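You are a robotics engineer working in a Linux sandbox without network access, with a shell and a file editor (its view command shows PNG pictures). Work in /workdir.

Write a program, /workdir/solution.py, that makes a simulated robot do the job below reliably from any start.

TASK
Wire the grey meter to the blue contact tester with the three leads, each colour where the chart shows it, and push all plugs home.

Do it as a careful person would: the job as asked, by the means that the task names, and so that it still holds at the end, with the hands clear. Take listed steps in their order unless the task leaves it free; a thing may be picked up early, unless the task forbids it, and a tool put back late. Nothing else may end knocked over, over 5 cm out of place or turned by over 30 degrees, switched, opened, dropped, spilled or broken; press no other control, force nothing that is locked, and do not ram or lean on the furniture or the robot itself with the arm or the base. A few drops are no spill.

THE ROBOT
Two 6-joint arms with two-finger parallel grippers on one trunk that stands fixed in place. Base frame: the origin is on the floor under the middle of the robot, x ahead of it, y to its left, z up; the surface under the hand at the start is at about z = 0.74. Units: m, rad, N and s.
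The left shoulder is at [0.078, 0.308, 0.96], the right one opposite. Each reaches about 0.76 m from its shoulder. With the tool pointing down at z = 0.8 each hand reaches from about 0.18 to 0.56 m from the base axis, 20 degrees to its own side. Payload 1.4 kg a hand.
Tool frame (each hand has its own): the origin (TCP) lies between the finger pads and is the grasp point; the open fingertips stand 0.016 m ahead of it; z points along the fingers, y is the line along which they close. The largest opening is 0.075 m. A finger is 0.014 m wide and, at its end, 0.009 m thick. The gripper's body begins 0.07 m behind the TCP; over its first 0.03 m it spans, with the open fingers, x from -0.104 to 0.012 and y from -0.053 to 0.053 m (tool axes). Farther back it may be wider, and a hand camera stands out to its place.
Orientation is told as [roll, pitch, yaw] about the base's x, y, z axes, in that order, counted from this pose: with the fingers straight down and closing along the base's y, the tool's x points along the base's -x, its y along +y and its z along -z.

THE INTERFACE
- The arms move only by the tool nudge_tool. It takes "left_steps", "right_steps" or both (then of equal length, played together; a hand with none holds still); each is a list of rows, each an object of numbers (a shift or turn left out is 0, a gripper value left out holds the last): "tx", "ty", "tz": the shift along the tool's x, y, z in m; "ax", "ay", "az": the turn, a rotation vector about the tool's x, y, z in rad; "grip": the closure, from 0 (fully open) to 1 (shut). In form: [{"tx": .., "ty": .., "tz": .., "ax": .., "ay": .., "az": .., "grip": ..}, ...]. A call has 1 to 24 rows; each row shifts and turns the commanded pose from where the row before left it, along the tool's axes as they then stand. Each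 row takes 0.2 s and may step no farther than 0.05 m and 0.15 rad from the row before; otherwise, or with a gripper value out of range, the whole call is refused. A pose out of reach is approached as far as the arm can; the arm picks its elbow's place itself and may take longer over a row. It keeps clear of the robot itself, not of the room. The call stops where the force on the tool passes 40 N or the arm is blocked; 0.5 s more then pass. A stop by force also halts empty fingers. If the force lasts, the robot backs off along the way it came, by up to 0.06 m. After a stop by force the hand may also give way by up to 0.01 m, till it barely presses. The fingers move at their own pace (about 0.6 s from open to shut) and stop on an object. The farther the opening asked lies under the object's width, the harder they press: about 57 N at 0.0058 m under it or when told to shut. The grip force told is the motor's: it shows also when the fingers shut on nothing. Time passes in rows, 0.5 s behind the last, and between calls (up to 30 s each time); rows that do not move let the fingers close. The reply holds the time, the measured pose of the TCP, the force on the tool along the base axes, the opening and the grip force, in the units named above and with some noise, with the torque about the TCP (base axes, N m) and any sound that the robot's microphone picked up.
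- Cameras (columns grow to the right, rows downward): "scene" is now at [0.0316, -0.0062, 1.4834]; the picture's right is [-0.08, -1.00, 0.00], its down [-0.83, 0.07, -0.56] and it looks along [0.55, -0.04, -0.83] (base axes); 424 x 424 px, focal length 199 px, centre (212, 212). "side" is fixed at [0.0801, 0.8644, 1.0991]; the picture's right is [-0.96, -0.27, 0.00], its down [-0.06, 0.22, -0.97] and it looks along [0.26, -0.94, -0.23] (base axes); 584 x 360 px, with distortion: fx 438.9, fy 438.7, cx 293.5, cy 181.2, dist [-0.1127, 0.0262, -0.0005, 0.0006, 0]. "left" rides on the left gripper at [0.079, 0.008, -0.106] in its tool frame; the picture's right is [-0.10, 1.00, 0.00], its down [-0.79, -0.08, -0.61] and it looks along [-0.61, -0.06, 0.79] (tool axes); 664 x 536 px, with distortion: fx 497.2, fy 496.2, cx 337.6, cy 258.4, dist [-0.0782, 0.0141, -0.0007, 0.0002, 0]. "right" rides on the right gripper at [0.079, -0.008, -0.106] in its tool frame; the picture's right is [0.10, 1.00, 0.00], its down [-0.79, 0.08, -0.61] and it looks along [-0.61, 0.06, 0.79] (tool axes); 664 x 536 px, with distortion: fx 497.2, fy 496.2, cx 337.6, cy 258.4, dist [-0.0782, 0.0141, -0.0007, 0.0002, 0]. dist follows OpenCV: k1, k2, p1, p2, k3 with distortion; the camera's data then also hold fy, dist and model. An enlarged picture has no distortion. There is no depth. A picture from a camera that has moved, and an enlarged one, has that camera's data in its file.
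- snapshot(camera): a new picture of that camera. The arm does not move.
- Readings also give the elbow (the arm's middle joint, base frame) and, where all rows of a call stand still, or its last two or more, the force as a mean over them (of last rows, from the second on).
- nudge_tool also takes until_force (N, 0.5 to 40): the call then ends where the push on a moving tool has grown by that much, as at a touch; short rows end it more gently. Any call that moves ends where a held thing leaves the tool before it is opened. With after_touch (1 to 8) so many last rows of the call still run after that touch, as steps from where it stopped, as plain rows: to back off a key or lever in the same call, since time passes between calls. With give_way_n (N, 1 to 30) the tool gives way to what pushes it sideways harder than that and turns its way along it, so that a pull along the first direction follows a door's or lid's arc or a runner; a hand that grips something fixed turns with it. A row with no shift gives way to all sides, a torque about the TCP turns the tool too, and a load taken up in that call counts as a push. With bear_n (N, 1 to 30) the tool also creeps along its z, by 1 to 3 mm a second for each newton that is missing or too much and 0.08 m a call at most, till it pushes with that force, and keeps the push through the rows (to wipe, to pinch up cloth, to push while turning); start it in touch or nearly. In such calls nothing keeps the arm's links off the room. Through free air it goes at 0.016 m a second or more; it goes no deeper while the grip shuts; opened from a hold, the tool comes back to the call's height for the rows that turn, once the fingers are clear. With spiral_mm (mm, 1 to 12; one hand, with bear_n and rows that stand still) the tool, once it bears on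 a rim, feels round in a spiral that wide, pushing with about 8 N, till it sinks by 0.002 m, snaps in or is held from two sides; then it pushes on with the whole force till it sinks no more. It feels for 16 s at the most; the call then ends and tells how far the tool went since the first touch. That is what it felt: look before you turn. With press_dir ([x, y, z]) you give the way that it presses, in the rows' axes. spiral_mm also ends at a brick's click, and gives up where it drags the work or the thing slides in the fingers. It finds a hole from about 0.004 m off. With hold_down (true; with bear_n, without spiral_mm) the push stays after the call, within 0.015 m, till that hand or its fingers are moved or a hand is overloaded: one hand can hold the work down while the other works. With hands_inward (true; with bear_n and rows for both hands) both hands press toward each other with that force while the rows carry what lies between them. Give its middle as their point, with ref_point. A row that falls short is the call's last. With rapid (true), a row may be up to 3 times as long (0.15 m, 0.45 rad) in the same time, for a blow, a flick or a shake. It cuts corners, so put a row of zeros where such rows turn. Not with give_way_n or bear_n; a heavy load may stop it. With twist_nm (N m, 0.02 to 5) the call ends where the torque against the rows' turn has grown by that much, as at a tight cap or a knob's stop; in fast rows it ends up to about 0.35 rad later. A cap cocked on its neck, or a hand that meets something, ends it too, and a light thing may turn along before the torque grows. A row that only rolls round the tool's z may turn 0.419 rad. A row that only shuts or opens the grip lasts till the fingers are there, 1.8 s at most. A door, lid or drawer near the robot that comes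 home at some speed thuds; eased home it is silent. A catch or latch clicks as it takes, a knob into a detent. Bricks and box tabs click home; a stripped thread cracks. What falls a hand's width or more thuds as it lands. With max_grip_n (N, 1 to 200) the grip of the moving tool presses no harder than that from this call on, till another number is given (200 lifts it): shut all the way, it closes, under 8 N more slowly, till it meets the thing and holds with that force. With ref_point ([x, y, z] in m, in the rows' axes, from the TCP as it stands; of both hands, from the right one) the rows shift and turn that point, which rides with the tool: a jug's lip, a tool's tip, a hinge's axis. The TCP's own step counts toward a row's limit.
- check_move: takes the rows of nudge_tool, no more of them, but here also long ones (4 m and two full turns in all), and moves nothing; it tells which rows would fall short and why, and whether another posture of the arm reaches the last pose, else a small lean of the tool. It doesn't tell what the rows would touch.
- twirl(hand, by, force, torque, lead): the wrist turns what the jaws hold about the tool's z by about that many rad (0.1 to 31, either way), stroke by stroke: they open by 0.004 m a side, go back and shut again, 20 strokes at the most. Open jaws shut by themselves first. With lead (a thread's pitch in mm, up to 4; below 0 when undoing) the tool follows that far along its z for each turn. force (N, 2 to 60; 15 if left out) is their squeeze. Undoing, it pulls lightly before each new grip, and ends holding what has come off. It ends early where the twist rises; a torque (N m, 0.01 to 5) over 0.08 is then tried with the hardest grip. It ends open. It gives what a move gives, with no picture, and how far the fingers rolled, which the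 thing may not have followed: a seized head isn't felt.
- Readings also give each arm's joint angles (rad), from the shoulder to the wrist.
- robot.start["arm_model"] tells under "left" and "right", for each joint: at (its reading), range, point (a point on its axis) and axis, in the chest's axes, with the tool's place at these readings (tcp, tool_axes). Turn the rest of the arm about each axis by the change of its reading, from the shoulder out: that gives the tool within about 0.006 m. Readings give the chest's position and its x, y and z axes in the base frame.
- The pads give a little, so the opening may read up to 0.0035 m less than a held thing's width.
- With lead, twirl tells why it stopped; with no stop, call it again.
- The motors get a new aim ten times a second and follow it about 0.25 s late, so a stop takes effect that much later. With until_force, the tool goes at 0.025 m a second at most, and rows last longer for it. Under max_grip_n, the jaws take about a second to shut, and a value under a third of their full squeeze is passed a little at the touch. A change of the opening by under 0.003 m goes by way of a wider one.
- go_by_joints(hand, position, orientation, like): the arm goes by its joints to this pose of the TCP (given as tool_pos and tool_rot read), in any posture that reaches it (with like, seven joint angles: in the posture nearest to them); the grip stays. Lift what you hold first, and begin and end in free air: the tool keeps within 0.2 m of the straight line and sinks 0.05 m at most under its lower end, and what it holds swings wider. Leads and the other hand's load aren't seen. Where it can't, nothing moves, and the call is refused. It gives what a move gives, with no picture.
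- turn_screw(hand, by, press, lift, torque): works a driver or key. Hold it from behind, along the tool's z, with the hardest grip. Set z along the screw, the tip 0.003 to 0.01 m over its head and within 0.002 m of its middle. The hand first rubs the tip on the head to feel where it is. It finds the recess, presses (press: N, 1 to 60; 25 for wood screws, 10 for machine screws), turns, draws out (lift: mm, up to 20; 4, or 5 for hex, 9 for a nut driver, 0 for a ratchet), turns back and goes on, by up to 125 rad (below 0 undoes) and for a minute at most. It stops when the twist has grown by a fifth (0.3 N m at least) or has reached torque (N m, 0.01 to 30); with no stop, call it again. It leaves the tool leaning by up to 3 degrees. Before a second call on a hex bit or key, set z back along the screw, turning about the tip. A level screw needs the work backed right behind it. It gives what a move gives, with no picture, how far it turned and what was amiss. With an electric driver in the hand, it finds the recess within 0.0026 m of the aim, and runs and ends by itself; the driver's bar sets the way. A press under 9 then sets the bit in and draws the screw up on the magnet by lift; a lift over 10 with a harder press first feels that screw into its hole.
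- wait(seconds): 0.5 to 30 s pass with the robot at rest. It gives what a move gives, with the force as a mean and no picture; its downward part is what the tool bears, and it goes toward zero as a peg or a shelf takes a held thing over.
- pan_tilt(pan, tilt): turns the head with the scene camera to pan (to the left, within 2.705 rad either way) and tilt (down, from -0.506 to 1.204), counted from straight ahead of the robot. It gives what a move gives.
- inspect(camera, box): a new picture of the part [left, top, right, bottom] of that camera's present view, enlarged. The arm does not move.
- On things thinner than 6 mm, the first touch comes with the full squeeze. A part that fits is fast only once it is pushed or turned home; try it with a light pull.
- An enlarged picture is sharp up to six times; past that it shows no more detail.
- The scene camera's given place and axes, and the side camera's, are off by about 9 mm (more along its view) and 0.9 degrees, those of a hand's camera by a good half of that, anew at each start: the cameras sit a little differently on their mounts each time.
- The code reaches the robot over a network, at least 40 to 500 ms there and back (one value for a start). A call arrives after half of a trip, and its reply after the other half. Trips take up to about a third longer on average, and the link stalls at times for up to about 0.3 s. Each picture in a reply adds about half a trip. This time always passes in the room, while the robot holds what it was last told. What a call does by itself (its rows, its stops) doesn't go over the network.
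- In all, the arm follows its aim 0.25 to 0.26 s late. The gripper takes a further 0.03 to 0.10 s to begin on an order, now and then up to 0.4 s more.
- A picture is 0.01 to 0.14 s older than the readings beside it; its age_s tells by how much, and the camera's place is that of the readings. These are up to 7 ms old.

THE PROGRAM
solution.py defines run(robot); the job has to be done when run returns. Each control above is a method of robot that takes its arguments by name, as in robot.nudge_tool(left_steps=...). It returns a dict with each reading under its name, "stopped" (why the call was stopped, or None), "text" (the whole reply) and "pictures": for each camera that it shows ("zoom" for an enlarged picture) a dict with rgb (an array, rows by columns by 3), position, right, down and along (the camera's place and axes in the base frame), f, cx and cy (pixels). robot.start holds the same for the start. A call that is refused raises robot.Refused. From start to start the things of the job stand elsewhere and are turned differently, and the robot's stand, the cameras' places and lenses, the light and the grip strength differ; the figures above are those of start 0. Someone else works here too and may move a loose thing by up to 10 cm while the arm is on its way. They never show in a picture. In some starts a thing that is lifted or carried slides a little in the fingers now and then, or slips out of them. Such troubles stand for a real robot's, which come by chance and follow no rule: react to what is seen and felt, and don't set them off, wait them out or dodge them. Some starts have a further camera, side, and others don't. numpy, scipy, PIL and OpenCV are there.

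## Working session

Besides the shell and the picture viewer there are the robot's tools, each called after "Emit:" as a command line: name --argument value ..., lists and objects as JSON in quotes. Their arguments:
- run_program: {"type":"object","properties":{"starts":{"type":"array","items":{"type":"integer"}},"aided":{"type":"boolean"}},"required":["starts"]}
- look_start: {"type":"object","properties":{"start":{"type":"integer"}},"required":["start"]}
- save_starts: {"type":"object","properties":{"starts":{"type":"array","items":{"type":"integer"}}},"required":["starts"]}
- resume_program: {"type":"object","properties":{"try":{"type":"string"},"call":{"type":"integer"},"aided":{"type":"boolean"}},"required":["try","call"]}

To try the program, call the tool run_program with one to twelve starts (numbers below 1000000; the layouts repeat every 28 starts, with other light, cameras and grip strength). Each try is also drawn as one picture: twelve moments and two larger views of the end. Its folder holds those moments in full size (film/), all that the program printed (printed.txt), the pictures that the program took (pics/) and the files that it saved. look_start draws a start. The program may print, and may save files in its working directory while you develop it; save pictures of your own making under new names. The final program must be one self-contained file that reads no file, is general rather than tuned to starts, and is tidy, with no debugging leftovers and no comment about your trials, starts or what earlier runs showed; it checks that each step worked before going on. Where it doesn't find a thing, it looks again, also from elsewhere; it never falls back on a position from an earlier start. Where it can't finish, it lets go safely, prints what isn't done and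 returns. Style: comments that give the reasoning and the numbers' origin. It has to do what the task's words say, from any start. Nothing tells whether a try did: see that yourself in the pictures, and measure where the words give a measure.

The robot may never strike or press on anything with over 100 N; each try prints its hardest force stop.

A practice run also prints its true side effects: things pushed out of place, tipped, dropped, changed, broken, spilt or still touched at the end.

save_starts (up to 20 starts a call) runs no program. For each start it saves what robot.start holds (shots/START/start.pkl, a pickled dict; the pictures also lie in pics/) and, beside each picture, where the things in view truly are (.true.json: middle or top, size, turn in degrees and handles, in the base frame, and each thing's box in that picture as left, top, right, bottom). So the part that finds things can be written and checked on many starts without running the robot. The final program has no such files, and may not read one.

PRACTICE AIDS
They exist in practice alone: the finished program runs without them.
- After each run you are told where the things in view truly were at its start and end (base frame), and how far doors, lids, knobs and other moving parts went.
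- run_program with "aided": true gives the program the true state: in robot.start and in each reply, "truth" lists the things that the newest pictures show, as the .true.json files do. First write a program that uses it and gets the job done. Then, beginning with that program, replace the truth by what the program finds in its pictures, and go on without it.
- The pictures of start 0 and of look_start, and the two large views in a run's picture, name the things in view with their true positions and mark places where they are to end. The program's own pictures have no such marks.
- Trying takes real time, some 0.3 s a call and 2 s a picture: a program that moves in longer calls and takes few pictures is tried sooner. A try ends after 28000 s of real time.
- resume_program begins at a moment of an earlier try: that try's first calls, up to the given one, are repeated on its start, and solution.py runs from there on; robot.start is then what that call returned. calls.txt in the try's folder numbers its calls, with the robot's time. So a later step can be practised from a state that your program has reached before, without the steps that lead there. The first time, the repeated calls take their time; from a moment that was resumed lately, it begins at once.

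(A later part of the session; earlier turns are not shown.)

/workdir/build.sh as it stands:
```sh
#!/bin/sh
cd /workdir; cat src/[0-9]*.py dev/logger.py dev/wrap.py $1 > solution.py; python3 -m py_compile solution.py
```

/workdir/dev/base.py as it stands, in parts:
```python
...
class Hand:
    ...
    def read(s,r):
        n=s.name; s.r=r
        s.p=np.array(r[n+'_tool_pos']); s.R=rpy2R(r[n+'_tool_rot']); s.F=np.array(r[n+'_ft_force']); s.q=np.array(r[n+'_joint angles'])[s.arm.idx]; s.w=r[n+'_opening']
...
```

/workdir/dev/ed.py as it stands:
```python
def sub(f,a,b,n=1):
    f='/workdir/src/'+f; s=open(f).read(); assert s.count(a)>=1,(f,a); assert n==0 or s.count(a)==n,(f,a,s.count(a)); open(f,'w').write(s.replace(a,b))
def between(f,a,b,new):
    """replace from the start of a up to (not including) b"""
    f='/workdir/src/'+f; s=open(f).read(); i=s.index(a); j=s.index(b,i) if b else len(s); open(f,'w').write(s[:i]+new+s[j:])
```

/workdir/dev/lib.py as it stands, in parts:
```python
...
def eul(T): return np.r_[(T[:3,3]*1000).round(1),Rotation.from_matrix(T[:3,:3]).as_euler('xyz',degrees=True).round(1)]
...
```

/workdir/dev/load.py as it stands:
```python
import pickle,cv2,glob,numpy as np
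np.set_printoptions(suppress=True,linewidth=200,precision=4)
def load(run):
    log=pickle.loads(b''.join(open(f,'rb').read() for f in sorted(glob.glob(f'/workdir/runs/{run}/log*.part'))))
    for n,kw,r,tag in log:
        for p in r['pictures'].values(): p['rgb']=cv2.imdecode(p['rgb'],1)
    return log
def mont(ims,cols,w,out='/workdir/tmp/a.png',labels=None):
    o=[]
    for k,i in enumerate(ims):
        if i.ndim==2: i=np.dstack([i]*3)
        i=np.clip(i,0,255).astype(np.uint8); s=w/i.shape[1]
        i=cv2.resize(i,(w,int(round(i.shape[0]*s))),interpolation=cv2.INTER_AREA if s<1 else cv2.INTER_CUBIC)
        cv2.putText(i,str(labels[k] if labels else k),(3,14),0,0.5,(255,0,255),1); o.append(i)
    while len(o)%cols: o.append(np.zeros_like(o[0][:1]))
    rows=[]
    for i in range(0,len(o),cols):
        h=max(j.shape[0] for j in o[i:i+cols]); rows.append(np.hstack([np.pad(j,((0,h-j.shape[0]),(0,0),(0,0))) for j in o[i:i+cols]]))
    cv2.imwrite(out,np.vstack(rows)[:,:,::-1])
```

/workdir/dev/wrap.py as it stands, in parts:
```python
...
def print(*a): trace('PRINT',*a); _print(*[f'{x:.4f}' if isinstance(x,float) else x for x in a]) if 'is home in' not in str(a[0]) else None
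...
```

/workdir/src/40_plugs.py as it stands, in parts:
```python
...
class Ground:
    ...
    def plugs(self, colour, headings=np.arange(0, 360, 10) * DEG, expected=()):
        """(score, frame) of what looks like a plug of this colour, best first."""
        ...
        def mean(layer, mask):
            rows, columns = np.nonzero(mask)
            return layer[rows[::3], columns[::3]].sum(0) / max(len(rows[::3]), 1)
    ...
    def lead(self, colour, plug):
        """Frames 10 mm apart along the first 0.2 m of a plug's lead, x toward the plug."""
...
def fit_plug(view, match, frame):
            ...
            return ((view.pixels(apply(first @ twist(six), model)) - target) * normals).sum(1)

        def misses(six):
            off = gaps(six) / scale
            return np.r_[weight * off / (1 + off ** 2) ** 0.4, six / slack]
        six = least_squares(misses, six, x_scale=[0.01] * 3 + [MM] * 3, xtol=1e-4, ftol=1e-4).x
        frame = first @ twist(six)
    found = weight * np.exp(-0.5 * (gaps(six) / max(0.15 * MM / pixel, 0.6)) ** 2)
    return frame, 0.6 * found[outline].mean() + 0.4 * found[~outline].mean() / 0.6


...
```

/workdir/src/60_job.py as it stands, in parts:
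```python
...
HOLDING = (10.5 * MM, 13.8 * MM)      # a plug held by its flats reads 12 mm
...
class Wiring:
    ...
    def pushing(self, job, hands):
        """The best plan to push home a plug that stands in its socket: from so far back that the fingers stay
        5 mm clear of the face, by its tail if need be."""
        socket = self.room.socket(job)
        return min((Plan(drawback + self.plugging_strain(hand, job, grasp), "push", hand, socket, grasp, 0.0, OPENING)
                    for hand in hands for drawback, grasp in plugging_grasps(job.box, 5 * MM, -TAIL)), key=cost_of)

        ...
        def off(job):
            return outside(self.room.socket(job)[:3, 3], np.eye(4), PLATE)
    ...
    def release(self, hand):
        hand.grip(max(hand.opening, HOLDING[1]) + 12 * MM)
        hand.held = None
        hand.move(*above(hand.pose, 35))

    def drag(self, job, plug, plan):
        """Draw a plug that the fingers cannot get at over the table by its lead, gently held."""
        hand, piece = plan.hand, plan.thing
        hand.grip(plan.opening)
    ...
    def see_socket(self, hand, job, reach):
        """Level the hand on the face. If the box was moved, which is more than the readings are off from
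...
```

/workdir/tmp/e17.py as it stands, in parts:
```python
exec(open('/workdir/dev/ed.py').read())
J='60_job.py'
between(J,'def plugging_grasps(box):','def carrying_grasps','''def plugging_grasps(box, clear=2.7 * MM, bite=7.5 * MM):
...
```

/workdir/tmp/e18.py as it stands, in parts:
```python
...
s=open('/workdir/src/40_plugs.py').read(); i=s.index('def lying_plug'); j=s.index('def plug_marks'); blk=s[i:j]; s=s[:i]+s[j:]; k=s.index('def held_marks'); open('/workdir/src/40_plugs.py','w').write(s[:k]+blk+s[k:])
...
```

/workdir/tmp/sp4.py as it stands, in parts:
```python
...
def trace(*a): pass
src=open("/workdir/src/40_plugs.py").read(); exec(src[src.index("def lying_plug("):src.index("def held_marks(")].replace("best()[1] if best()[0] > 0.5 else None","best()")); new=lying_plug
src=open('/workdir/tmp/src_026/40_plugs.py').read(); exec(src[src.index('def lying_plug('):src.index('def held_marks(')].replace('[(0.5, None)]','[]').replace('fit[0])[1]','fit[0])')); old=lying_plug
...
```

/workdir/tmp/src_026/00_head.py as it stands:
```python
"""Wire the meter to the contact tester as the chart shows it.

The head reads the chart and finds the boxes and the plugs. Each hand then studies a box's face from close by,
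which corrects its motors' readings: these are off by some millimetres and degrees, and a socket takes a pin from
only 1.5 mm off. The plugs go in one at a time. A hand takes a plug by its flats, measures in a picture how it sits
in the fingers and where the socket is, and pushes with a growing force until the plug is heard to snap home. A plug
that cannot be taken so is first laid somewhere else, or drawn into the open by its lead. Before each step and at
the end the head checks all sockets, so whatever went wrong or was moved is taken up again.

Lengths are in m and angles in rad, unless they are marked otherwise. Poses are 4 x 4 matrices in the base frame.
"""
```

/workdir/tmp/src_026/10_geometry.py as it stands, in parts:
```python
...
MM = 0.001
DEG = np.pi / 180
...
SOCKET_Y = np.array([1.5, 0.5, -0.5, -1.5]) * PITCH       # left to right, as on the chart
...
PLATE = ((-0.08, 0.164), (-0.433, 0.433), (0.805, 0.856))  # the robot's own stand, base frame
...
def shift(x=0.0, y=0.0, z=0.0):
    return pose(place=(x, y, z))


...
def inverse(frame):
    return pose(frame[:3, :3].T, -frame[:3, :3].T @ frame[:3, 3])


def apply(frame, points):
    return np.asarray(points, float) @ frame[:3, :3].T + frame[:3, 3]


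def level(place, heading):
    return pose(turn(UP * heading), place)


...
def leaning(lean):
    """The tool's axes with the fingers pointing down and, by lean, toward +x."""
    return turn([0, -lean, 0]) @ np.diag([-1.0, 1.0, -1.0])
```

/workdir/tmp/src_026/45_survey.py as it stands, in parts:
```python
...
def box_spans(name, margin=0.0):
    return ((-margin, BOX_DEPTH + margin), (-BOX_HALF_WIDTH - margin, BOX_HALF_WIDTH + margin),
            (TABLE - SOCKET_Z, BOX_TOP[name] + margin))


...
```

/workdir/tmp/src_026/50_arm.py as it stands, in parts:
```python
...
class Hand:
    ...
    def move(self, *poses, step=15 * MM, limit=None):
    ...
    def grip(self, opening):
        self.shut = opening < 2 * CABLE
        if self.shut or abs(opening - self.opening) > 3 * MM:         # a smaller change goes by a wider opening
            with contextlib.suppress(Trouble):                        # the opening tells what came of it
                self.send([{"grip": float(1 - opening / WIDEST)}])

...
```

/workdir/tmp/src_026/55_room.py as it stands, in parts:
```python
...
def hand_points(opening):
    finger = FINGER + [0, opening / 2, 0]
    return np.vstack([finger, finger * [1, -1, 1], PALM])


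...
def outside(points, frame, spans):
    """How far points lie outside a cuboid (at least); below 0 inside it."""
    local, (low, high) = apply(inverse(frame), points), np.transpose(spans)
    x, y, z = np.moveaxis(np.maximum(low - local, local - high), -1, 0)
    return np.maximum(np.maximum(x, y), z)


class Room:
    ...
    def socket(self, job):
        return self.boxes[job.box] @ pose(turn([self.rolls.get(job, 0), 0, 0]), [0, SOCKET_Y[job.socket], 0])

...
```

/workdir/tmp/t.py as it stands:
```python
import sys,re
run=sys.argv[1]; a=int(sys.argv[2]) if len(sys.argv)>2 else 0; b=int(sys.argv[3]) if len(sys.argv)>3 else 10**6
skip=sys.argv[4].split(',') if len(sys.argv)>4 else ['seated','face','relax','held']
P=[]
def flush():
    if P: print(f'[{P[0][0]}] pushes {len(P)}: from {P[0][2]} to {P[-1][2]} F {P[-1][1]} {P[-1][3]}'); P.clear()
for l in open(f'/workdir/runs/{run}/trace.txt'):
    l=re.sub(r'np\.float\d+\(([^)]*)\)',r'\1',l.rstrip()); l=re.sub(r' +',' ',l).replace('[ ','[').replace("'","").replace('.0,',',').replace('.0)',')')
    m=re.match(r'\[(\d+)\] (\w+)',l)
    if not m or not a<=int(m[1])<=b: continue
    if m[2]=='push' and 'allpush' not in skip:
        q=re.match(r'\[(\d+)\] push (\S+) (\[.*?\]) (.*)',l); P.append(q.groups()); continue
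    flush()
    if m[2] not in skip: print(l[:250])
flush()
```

View /workdir/tmp/a.png

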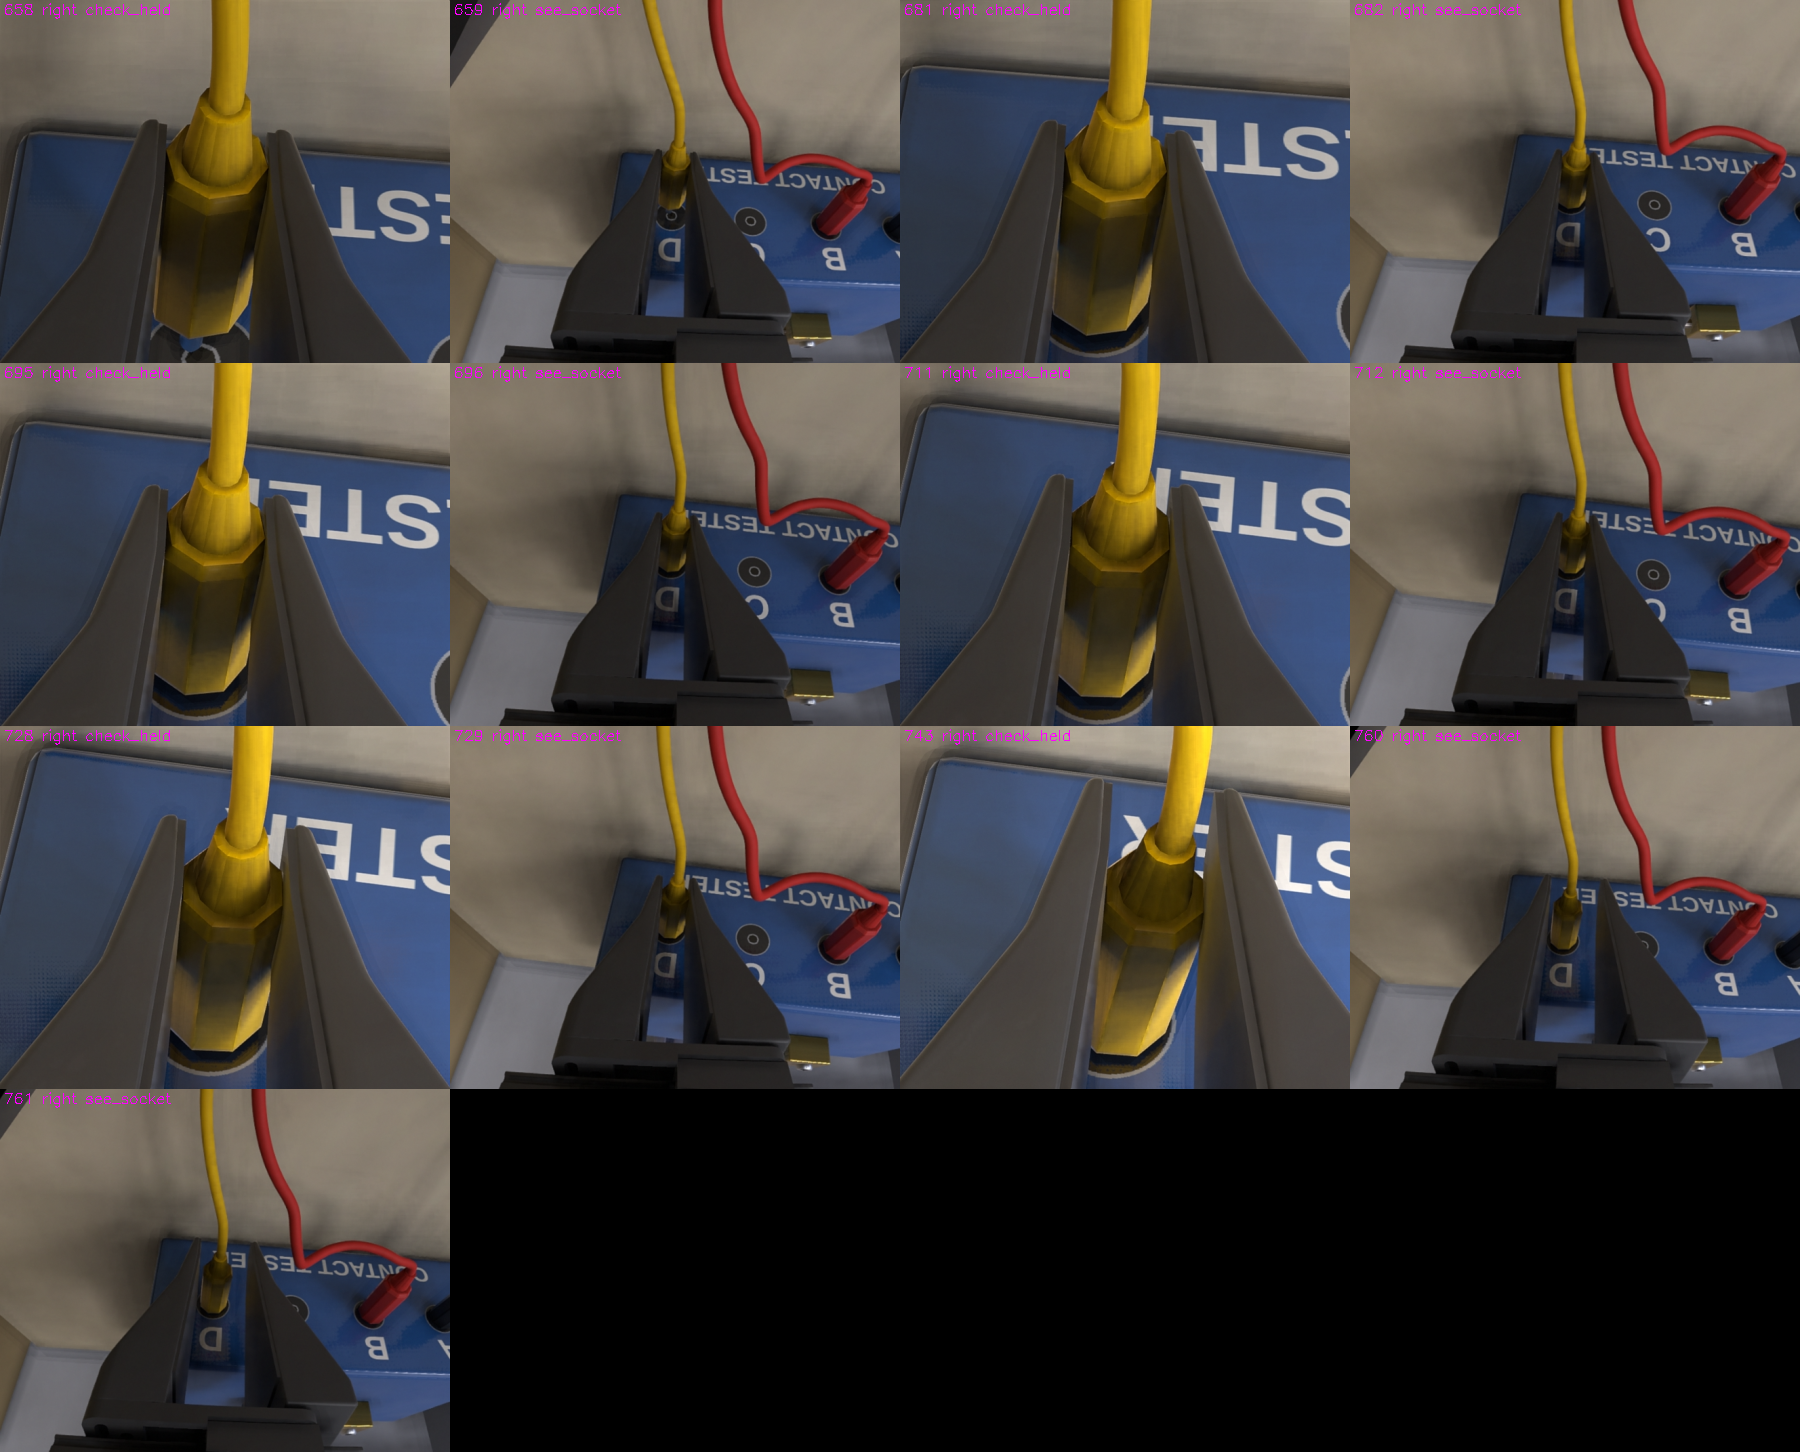

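```bash
cd /workdir && cat > tmp/q.py <<'E'
exec(open('/workdir/dev/lib.py').read())
run='027_start272'; log=load(run)
for c in (659,682,684,696,698,712,714,729,731,743,760,761):
    st=log[c][2]['state']; P=st['pose']; box=st['boxes']['tester']
    k=max(i for i in range(c) if 'right_ft_force' in log[i][2]); r=log[k][2]
    pts=apply(P,hand_points(st['opening'])); sock=box@shift(y=SOCKET_Y[3])
    gp=outside(pts,np.eye(4),PLATE); gb=outside(pts,box,box_spans('tester'))
    print(c,'tool in socket',eul(inverse(sock)@P),'read rot',np.degrees(r['right_tool_rot']).round(1),'F',r['right_ft_force'],'T',r['right_wrist_torque'],'plate %.1f'%(gp.min()*1e3),(hand_points(st['opening'])[gp.argmin()]*1e3).round(),'box %.1f'%(gb.min()*1e3),(hand_points(st['opening'])[gb.argmin()]*1e3).round())
E
python3 tmp/q.py; grep -h -c regrip runs/02[3-7]*/trace.txt | tr '\n' ' '; for r in runs/02[2-7]*; do python3 tmp/t.py $(basename $r) 0 2000 seated,face,relax,held,see,line,seek,anchor | grep -E "regrip.* (16|17)\. 180" -A1 | grep -v "^--" | sed "s/^/$(basename $r) /" | cut -c1-140; done | grep pushes
```

```text
659 tool in socket [ -50.3    0.4   13.  -179.2   16.   178.8] read rot [ -4.7 -18.7 -46.4] F [-1.2, 0.2, -0.4] T [0.02, 0.02, 0.01] plate 10.7 [102.  15. -99.] box 6.3 [-51.   6. -13.]
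682 tool in socket [ -33.9    0.3   13.2 -179.4   15.7  179.8] read rot [ -4.7 -18.5 -45.6] F [-0.7, 1.0, 3.5] T [-0.1, -0.17, 0.07] plate 11.9 [102.   5. -99.] box -1.7 [-34.  21.   8.]
684 tool in socket [ -35.8   -0.8   14.4 -178.5   15.4  178.8] read rot [ -5.5 -17.9 -45.7] F [-4.2, 1.2, 6.1] T [-0.05, -0.32, 0.05] plate 13.7 [102.   5. -99.] box -0.4 [-34.  26.   8.]
696 tool in socket [ -36.2    1.    11.5 -177.5   18.4 -179.9] read rot [ -6.4 -20.7 -44. ] F [-5.6, 1.9, 13.9] T [-0.22, -0.81, 0.13] plate 4.4 [102.  -5. -99.] box 0.6 [-34.  21.   8.]
698 tool in socket [ -36.2   -3.2   12.7 -176.8   18.5  180. ] read rot [ -7.2 -20.7 -44.3] F [-5.2, -0.2, 14.7] T [0.06, -0.79, -0.02] plate 5.3 [102.  -5. -99.] box 0.4 [-34.  26.   8.]
712 tool in socket [ -37.6    1.4   10.6 -175.9   21.1  180. ] read rot [ -8.1 -23.2 -43.9] F [-4.3, 2.4, 15.9] T [-0.27, -0.68, 0.09] plate -2.0 [102. -15. -99.] box 1.9 [-34.  21.   8.]
714 tool in socket [ -38.    -2.1   11.1 -174.6   20.7 -179.7] read rot [ -9.5 -22.9 -43.9] F [-8.1, 1.7, 17.3] T [-0.08, -1.03, 0.05] plate -0.3 [102. -15. -99.] box 2.0 [-34.  26.   8.]
729 tool in socket [ -39.3    2.5   10.5 -175.3   20.8  179.9] read rot [ -8.6 -23.  -44.1] F [-2.1, -1.4, 8.5] T [-0.06, -0.52, -0.04] plate -1.3 [102. -15. -99.] box 3.5 [-34.  21.   8.]
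731 tool in socket [ -39.6   -1.1   10.3 -174.5   20.8  179.3] read rot [ -9.4 -22.9 -44.8] F [-5.4, -3.4, 13.1] T [-0.03, -0.73, -0.1] plate -1.4 [102. -15. -99.] box 2.6 [-46.  35. -13.]
743 tool in socket [ -44.4    3.8    9.2 -176.7   17.9 -179.3] read rot [ -7.1 -19.8 -43.5] F [-3.6, 2.0, 16.0] T [-0.38, -0.69, 0.1] plate 3.2 [102.  -5. -99.] box 3.0 [-49.   6. -13.]
760 tool in socket [ -47.     3.5   10.2  179.9   17.3 -179.7] read rot [ -4.1 -19.7 -44.3] F [-0.7, -0.1, 0.5] T [0.03, -0.01, 0.0] plate 5.3 [102. -25. -99.] box 4.0 [-49. -11. -13.]
761 tool in socket [ -47.1    3.3   10.5  179.9   17.2 -179.9] read rot [ -4.1 -19.7 -44.3] F [-0.7, -0.1, 0.5] T [0.03, -0.01, 0.0] plate 5.8 [102. -25. -99.] box 4.2 [-49. -11. -13.]
1 27 1 0 0 0 1 1 0 1 1 0 0 0 0 0 3 6 6 1 0 10 0 0 0 0 0 1 1 1 1 0 0 1 1 5 1 023_start113 [403] pushes 10: from [-4.9 -0.9 -0.1] to [3.5 -1.3 2.4] F 11.00 [-9.1 0.5 -0.4] snap
026_start188 [404] pushes 12: from [-6.8 -0.2 -0.3] to [2.9 -0.5 0.4] F 9.50 [-12.9 -0.8 2.9] snap
026_start192 [80] pushes 4: from [-2.6 0.9 0.3] to [-0.9 0.6 0.2] F 6.50 [-4.9 -0.8 1.8] snap
026_start216 [278] pushes 10: from [-4.9 0.5 0. ] to [3.6 -0.3 1.3] F 12.50 [-12.4 -0.1 -0.9] snap
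027_start244 [491] pushes 8: from [-3.9 -0.6 0.4] to [3.5 -2.4 2.8] F 11.00 [-10.6 -0. -3.3] snap
027_start272 [688] pushes 6: from [-4.8 0.2 0.8] to [-2.6 -0.1 1.2] F 8.00 [-12. -4.4 11.3]
027_start272 [701] pushes 9: from [-4.5 0.3 1.3] to [-0.5 0.4 2.7] F 12.50 [-14.6 -3.2 3.2]
027_start272 [717] pushes 10: from [-4. -0.1 1.4] to [0.4 -0.1 3.1] F 14.00 [-14.3 -2.1 7.9]
027_start272 [734] pushes 8: from [-3.4 -0. 0.6] to [-0.4 -0.3 2. ] F 11.00 [-12.4 -3.1 17.1]
027_start272 [764] pushes 6: from [-5.1 -0.3 -0. ] to [-1.5 0.3 0.2] F 8.00 [-9.9 0.4 -0.7] snap
```

```bash
cd /workdir && cat > tmp/q2.py <<'E'
exec(open('/workdir/dev/lib.py').read())
run='027_start272'; log=load(run)
for c in list(range(676,703))+[744,745,746,757,759,762,763]:
    n,k,r,t=log[c]
    if n!='nudge_tool': print(c,n,t); continue
    rows=k['right_steps']; s=np.sum([[row.get(a,0) for a in ('tx','ty','tz','ax','ay','az')] for row in rows],0)
    R=Rotation.from_euler('xyz',r['right_tool_rot']).as_matrix()@leaning(0)
    F=level([0,0,0],-49*DEG)[:3,:3]
    print(c,len(rows),'cmd',(F.T@R@s[:3]*1e3).round(1),np.degrees(F.T@R@s[3:]).round(1),'at',(F.T@r['right_tool_pos']*1e3).round(1),np.degrees(r['right_tool_rot']).round(1),'F',(F.T@r['right_ft_force']).round(1),'T',(F.T@r['right_wrist_torque']).round(2),'op',r['right_opening'], r['text'][:0])
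print(log[685][2]['text'])
E
python3 tmp/q2.py
```

```text
676 3 cmd [8.  0.4 1.7] [ 0.1 -1.8 -0.1] at [ 540.  -139.6  801.3] [ -4.  -19.2 -46.4] F [-7.7  0.2 -1.9] T [ 0.03  0.16 -0.02] op 0.0125 
677 3 cmd [8.6 0.4 1.5] [ 0.1 -1.8 -0.1] at [ 540.8 -139.8  801.4] [ -4.  -19.1 -46.4] F [-13.   -0.8  -3.7] T [0.02 0.16 0.03] op 0.0125 
678 1 cmd [ 0.8 -0.  -0.2] [-0. -0.  0.] at [ 541.  -139.8  801.4] [ -4.  -18.9 -46.4] F [-14.4  -0.5   0.1] T [ 0.09 -0.02  0.04] op 0.0125 
679 3 cmd [8.  0.5 1.7] [ 0.1 -1.8 -0.1] at [ 544.6 -141.3  802.5] [ -4.6 -19.8 -46.3] F [-9.7  0.2 -0.2] T [0.08 0.12 0.1 ] op 0.0123 
680 17 cmd [-63.2  -4.4 -13.1] [-0.9 15.1  0.7] at [ 540.8 -140.9  801. ] [ -4.7 -18.5 -45.6] F [-1.2  0.1  3.5] T [ 0.06 -0.19  0.07] op 0.0123 
681 inspect check_held
682 snapshot see_socket
683 1 cmd [0. 0. 0.] [0. 0. 0.] at [ 540.  -142.9  801.5] [ -5.5 -17.9 -45.7] F [-3.7 -2.4  6.1] T [ 0.21 -0.25  0.05] op 0.0221 
684 snapshot see_socket
685 2 cmd [-10.9   1.8  -4. ] [0.1 1.4 2.3] at [ 540.1 -142.9  800.3] [ -5.7 -19.3 -44.6] F [-0.5 -3.4  6.9] T [ 0.34 -0.25 -0.12] op 0.0221 
686 1 cmd [-3.9 -0.3 -2. ] [0. 0. 0.] at [ 539.8 -142.5  799.7] [ -5.6 -20.2 -44.6] F [-1.1 -3.2 10.9] T [ 0.36 -0.33 -0.1 ] op 0.0221 
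687 1 cmd [0. 0. 0.] [0. 0. 0.] at [ 539.3 -140.3  799.1] [ -5.3 -20.1 -44.3] F [ 0.9 -1.2  6.1] T [ 0.04 -0.12 -0.06] op 0.0123 
688 3 cmd [11.3  0.5  3.1] [-1.1 -4.3 -0.6] at [ 539.9 -139.8  799. ] [ -6.1 -21.7 -44.4] F [-4.9 -3.   9.7] T [ 0.47 -0.26 -0.03] op 0.012 
689 1 cmd [ 0.9 -0.  -0. ] [-0. -0.  0.] at [ 540.  -140.   798.9] [ -6.2 -21.5 -44.3] F [-6.5 -1.8  9.8] T [ 0.37 -0.52  0.04] op 0.012 
690 3 cmd [7.9 0.4 2.1] [ 0.1 -1.8 -0.1] at [ 540.4 -140.   799.2] [ -6.4 -21.5 -44.2] F [-8.3 -2.6 11.2] T [ 0.51 -0.59  0.13] op 0.012 
691 3 cmd [8.3 0.4 2.1] [ 0.1 -1.8 -0.1] at [ 540.9 -140.2  798.6] [ -6.3 -21.7 -44.3] F [-8.5 -1.4 14.7] T [ 0.42 -0.52  0.07] op 0.012 
692 3 cmd [8.4 0.5 2. ] [ 0.1 -1.8 -0.1] at [ 541.6 -140.1  799. ] [ -6.4 -21.5 -43.9] F [-10.   -2.6  15.3] T [ 0.52 -0.5   0.12] op 0.012 
693 3 cmd [8.5 0.5 2. ] [ 0.1 -1.8 -0.1] at [ 542.1 -140.3  799.6] [ -6.6 -21.4 -43.8] F [-12.   -4.2  11.3] T [ 0.53 -0.63  0.2 ] op 0.012 
694 11 cmd [-42.5  -2.6  -9.9] [-0.5  9.7  0.3] at [ 539.6 -140.   798.5] [ -6.4 -20.7 -44. ] F [-5.1 -3.  13.9] T [ 0.47 -0.7   0.13] op 0.012 
695 inspect check_held
696 snapshot see_socket
697 1 cmd [0. 0. 0.] [0. 0. 0.] at [ 539.  -144.2  799.3] [ -7.2 -20.7 -44.3] F [-3.3 -4.1 14.7] T [ 0.64 -0.47 -0.02] op 0.0217 
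698 snapshot see_socket
699 2 cmd [-9.5  4.  -2.4] [1.3 1.1 0.6] at [ 538.  -142.5  798.8] [ -7.1 -21.5 -44.8] F [-0.6 -5.6 10.8] T [ 0.48 -0.34 -0.14] op 0.0217 
700 1 cmd [0. 0. 0.] [0. 0. 0.] at [ 537.2 -139.3  797.9] [ -6.3 -21.6 -44.2] F [-0.3 -1.4  6. ] T [ 0.03 -0.22 -0.09] op 0.0122 
701 4 cmd [11.1  0.6  3.5] [-1.9 -5.1 -0.8] at [ 537.7 -138.2  797.8] [ -8.  -24.  -44.3] F [ 2.  -1.3  2.5] T [ 0.15  0.04 -0.04] op 0.0121 
702 1 cmd [ 1. -0.  0.] [-0. -0.  0.] at [ 537.8 -138.1  797.5] [ -8.1 -24.2 -44.3] F [-2.4 -2.5  6. ] T [ 0.21 -0.23 -0.04] op 0.0121 
744 1 cmd [0. 0. 0.] [0. 0. 0.] at [ 529.4 -140.3  796.8] [ -8.3 -19.6 -43.9] F [-6.6 -6.6 20.7] T [ 0.82 -0.99  0.05] op 0.0209 
745 6 cmd [-6.7 -9.3 50.5] [-2.6 -0.1 -0.5] at [ 513.  -142.1  840.7] [ -8.  -17.1 -43.8] F [-0.2  0.4 -0.3] T [ 0.04 -0.02  0.01] op 0.0219 
746 22 cmd [ -80.3 -376.5  558.3] [98.3 20.9  3.3] at [ 404.    60.5 1454.8] [ 91.6  -1.1 -70.3] F [-0.1  1.1  1.7] T [-0.01  0.03 -0.06] op 0.0219 
757 3 cmd [ 29.7  -3.7 -14.8] [-0.4 -0.6 -0.6] at [ 528.4 -139.7  821.3] [ -4.1 -19.6 -44.4] F [-1.5 -0.5  0. ] T [0.02 0.01 0.01] op 0.0219 
759 2 cmd [  0.5   0.3 -24.7] [-0.   0.2  0.1] at [ 528.5 -139.5  797.6] [ -4.1 -19.7 -44.3] F [-0.4 -0.6  0.5] T [0.03 0.02 0.  ] op 0.0219 
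762 1 cmd [ 0.1 -3.3  0.6] [-0.   0.9  0.2] at [ 529.  -142.6  798.3] [ -3.9 -18.7 -44.5] F [-0.9  0.1  0. ] T [-0.01 -0.02 -0.02] op 0.0219 
763 1 cmd [0. 0. 0.] [0. 0. 0.] at [ 529.  -142.4  798.3] [ -3.9 -18.7 -44.4] F [-0.6  0.9 -0.6] T [-0.01  0.01 -0.02] op 0.0116 
t: 1234.0
left_tool_pos: [0.3075, 0.2992, 1.0168]
left_tool_rot: [-0.001, 0.0, 0.002]
left_ft_force: [0.0, 0.1, 0.7]
left_wrist_torque: [0.03, 0.02, 0.03]
left_opening: 0.0752
left_gripper_force: 0.0
left_joint angles: [0.002, 0.082, 0.0, 1.593, 1.466, 1.569, 0.003]
left_elbow: [0.1033, 0.3012, 1.2221]
right_tool_pos: [0.2465, -0.5014, 0.8003]
right_tool_rot: [-0.099, -0.337, -0.779]
right_ft_force: [-2.9, -1.9, 6.9]
right_wrist_torque: [0.03, -0.42, -0.12]
right_opening: 0.0221
right_gripper_force: 0.0
right_joint angles: [-0.763, 0.152, 0.0, 2.454, 0.201, 1.676, 0.016]
right_elbow: [0.1057, -0.3392, 1.2218]
right joints allow a turn about the tool's z of: [2.094, -2.094]
chest position: [-0.0001, 0.0001, 0.96]
chest axes: [[1.0, 0.0, 0.0002], [0.0, 1.0, -0.0001], [-0.0002, 0.0001, 1.0]]
head pan, tilt: [-0.548, 0.909]
```

```bash
cd /workdir && python3 - <<'E'
exec(open('/workdir/dev/ed.py').read())
sub('60_job.py','''                hand.held = None
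                self.see_socket(hand, job, 6 * MM)
                plan = self.pushing(job, [hand])
''','''                hand.held = None
                if np.linalg.norm(hand.force) > 5:            # a finger rests on the box, and would stick there
                    hand.move(shift(*self.room.socket(job)[:3, :3] @ [-6 * MM, 0, 8 * MM]) @ hand.pose)
                self.see_socket(hand, job, 6 * MM)
                plan = self.pushing(job, [hand])
''')
sub('40_plugs.py','''    return frame, 0.6 * found[outline].mean() + 0.4 * found[~outline].mean() / 0.6
''','''    # Inner edges count 0.6 at most. A plug that lies out of the picture has no edges at all.
    return frame, sum(share * found[part].sum() / max(part.sum(), 1)
                      for share, part in ((0.6, outline), (0.4 / 0.6, ~outline)))
''')
E
python3 tmp/sp4.py 026_start176:497 025_start160:105; python3 tmp/t.py 027_start300 339 372 seated,see; python3 tmp/c.py 027_start300 354-366 | cut -c1-100; python3 tmp/c.py 027_start272 535-553 | cut -c1-100;
```

```text
026_start176:497 0.41 [254.6 354.5 749.5   0.    0.  109.8]
026_start176:497 0.81 [253.4 361.9 747.    0.    0.  104.1]
025_start160:105 0.0 [ 402.6 -186.   746.7    0.     0.    59.1]
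025_start160:105 0.0 [ 402.6 -186.   746.7    0.     0.    59.1]
[339] loose [(red, 0.96, 724, -243, -60), (red, 0.94, 256, -596, -70), (yellow, 0.76, 355, -417, -30)]
[339] JOB (red, tester, 1) right [256.1 -596.5 746.7 0. 0. -70. ] carry 10.33
[341] anchor [-7.2 -3.8 -4.1]
[345] anchor [-1.8 0.2 1.1]
[345] plan carry 11.16 -50.00 [-1. 0. 10.1 180. -8. 180. ] slide 0.00 0.00 0.00
[354] grip 0.14 12.10 [-3.5 1. 3.6]
[371] loose [(red, 0.94, 726, -242, -40), (yellow, 0.75, 355, -417, -30)]
354 r 1 grip 0.0 [ 239.2 -601.6  757.5] F [-3.5, 1.0, 3.6] op 12.1 58.8  
355 r 4 lim [ 235.  -600.2  801. ] F [0.6, -1.4, -1.7] op 11.7 58.8  
356 r 12 lim [ 158.3 -584.5  793.9] F [0.1, 0.8, -1.5] op 11.6 59.6  
357 r 3  [ 157.4 -586.8  773.3] F [0.1, 1.2, 0.3] op 11.6 58.8  
358 r 2 lim [ 157.1 -587.1  762.2] F [0.2, 0.3, 0.0] op 11.6 58.9  
359 r 1  [ 157.7 -586.5  762.1] F [-0.7, 0.7, 0.4] op 11.6 58.7  
360 r 1  [ 158.1 -586.5  760.9] F [-0.6, 0.2, 0.9] op 11.6 59.4  
361 r 1  [ 157.9 -586.7  760.5] F [-1.0, 1.9, 3.3] op 11.6 59.1  
362 r 1  [ 157.8 -586.8  760.2] F [0.0, 0.4, 4.4] op 11.6 59.2  
363 r 1  [ 157.8 -587.1  759.8] F [1.2, -1.7, 6.5] op 11.6 58.5  
364 r 1  [ 157.3 -587.   760.2] F [0.1, 0.1, 3.9] op 11.6 59.1  
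365 r 1 grip 25.8 [ 159.3 -584.5  760.1] F [1.0, 2.2, 6.3] op 25.9 0.1  
366 r 3  [ 158.1 -581.   793.9] F [0.7, 0.3, -1.7] op 25.8 0.1  
535 r 1 grip 0.0 [ 249.7 -391.4  762.5] F [-1.8, 0.9, 3.3] op 12.1 59.0  
536 r 2 lim [ 256.7 -402.2  765.3] F [-1.0, 0.6, 0.3] op 12.2 59.5  
537 r 4 lim [ 254.1 -402.9  812.1] F [-2.8, 0.7, -0.2] op 12.2 59.2  
538 r 3 lim [ 242.9 -453.6  798.6] F [3.7, 3.4, 0.0] op 12.2 59.3  
539 r 1 lim [ 242.8 -453.6  798.6] F [2.4, 2.7, -0.3] op 12.2 58.7  
540 r 3  [ 243.2 -459.1  777.9] F [4.6, 5.9, 4.0] op 12.2 58.6  
541 r 1  [ 243.2 -460.9  777. ] F [5.6, 6.0, 3.4] op 12.5 59.1  
542 r 1  [ 241.6 -460.9  776.2] F [5.5, 6.4, 2.5] op 12.5 58.2  
543 r 1  [ 239.1 -459.7  777.3] F [6.4, 4.7, 1.2] op 12.5 58.7  
544 r 1  [ 237.3 -458.6  776.4] F [4.9, 6.0, 3.2] op 12.5 59.2  
545 r 1  [ 238.  -460.4  777.4] F [7.6, 5.4, 0.2] op 12.5 59.3  
546 r 2 lim [ 238.  -460.5  777.4] F [7.2, 5.6, 2.4] op 12.5 58.9  
547 r 2 lim [ 233.9 -454.6  806.1] F [5.9, 3.1, -3.5] op 12.4 58.9  
548 r 2 lim [ 237.1 -456.3  804.6] F [3.6, 4.5, -1.0] op 12.4 59.0  
549 r 1 lim [ 237.7 -458.   793.2] F [6.4, 5.3, 0.7] op 12.4 59.5  
550 r 2  [ 238.7 -461.3  779. ] F [6.4, 8.9, 3.2] op 12.4 59.4  
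551 r 2 lim [ 239.2 -461.6  775.5] F [7.8, 7.6, 3.9] op 12.4 58.9  
552 r 2 lim [ 236. -456.  807.] F [6.3, 4.2, -4.0] op 12.4 58.6  
553 r 4 lim [ 232.6 -410.   805. ] F [-0.5, -1.1, 0.4] op 11.9 57.9  
```

```bash
cd /workdir && python3 - <<'E'
exec(open('/workdir/dev/ed.py').read())
sub('60_job.py','''        hand.grip(max(hand.opening, HOLDING[1]) + 12 * MM)
        hand.held = None
''','''        hand.grip(max(hand.opening, HOLDING[1]) + 12 * MM)
        hand.held, self.searched = None, []                   # a plug may now lie where there was none
''')
open('/workdir/src/00_head.py','w').write('''"""Wire the meter to the contact tester as the chart shows it.

The head reads the chart and finds the boxes and the plugs. Each hand then studies a box's face from close by,
which corrects its motors' readings: these are off by some millimetres and degrees, and a socket takes a pin from
only 1.5 mm off. The plugs go in one at a time. A hand takes a plug by its flats, measures in a picture how it sits
in the fingers and where the socket is, and pushes with a growing force until the plug is heard to snap home, or is
seen at the face and yields no more. A plug that the head misses is sought with the hands' cameras. One that cannot
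be taken so is first laid somewhere else, or drawn into the open by its lead. Before each step and at the end the
head checks all sockets, so whatever went wrong or was moved is taken up again.

Lengths are in m and angles in rad, unless they are marked otherwise. Poses are 4 x 4 matrices in the base frame.
"""
''')
E
./build.sh
```

```text
(no output)
```

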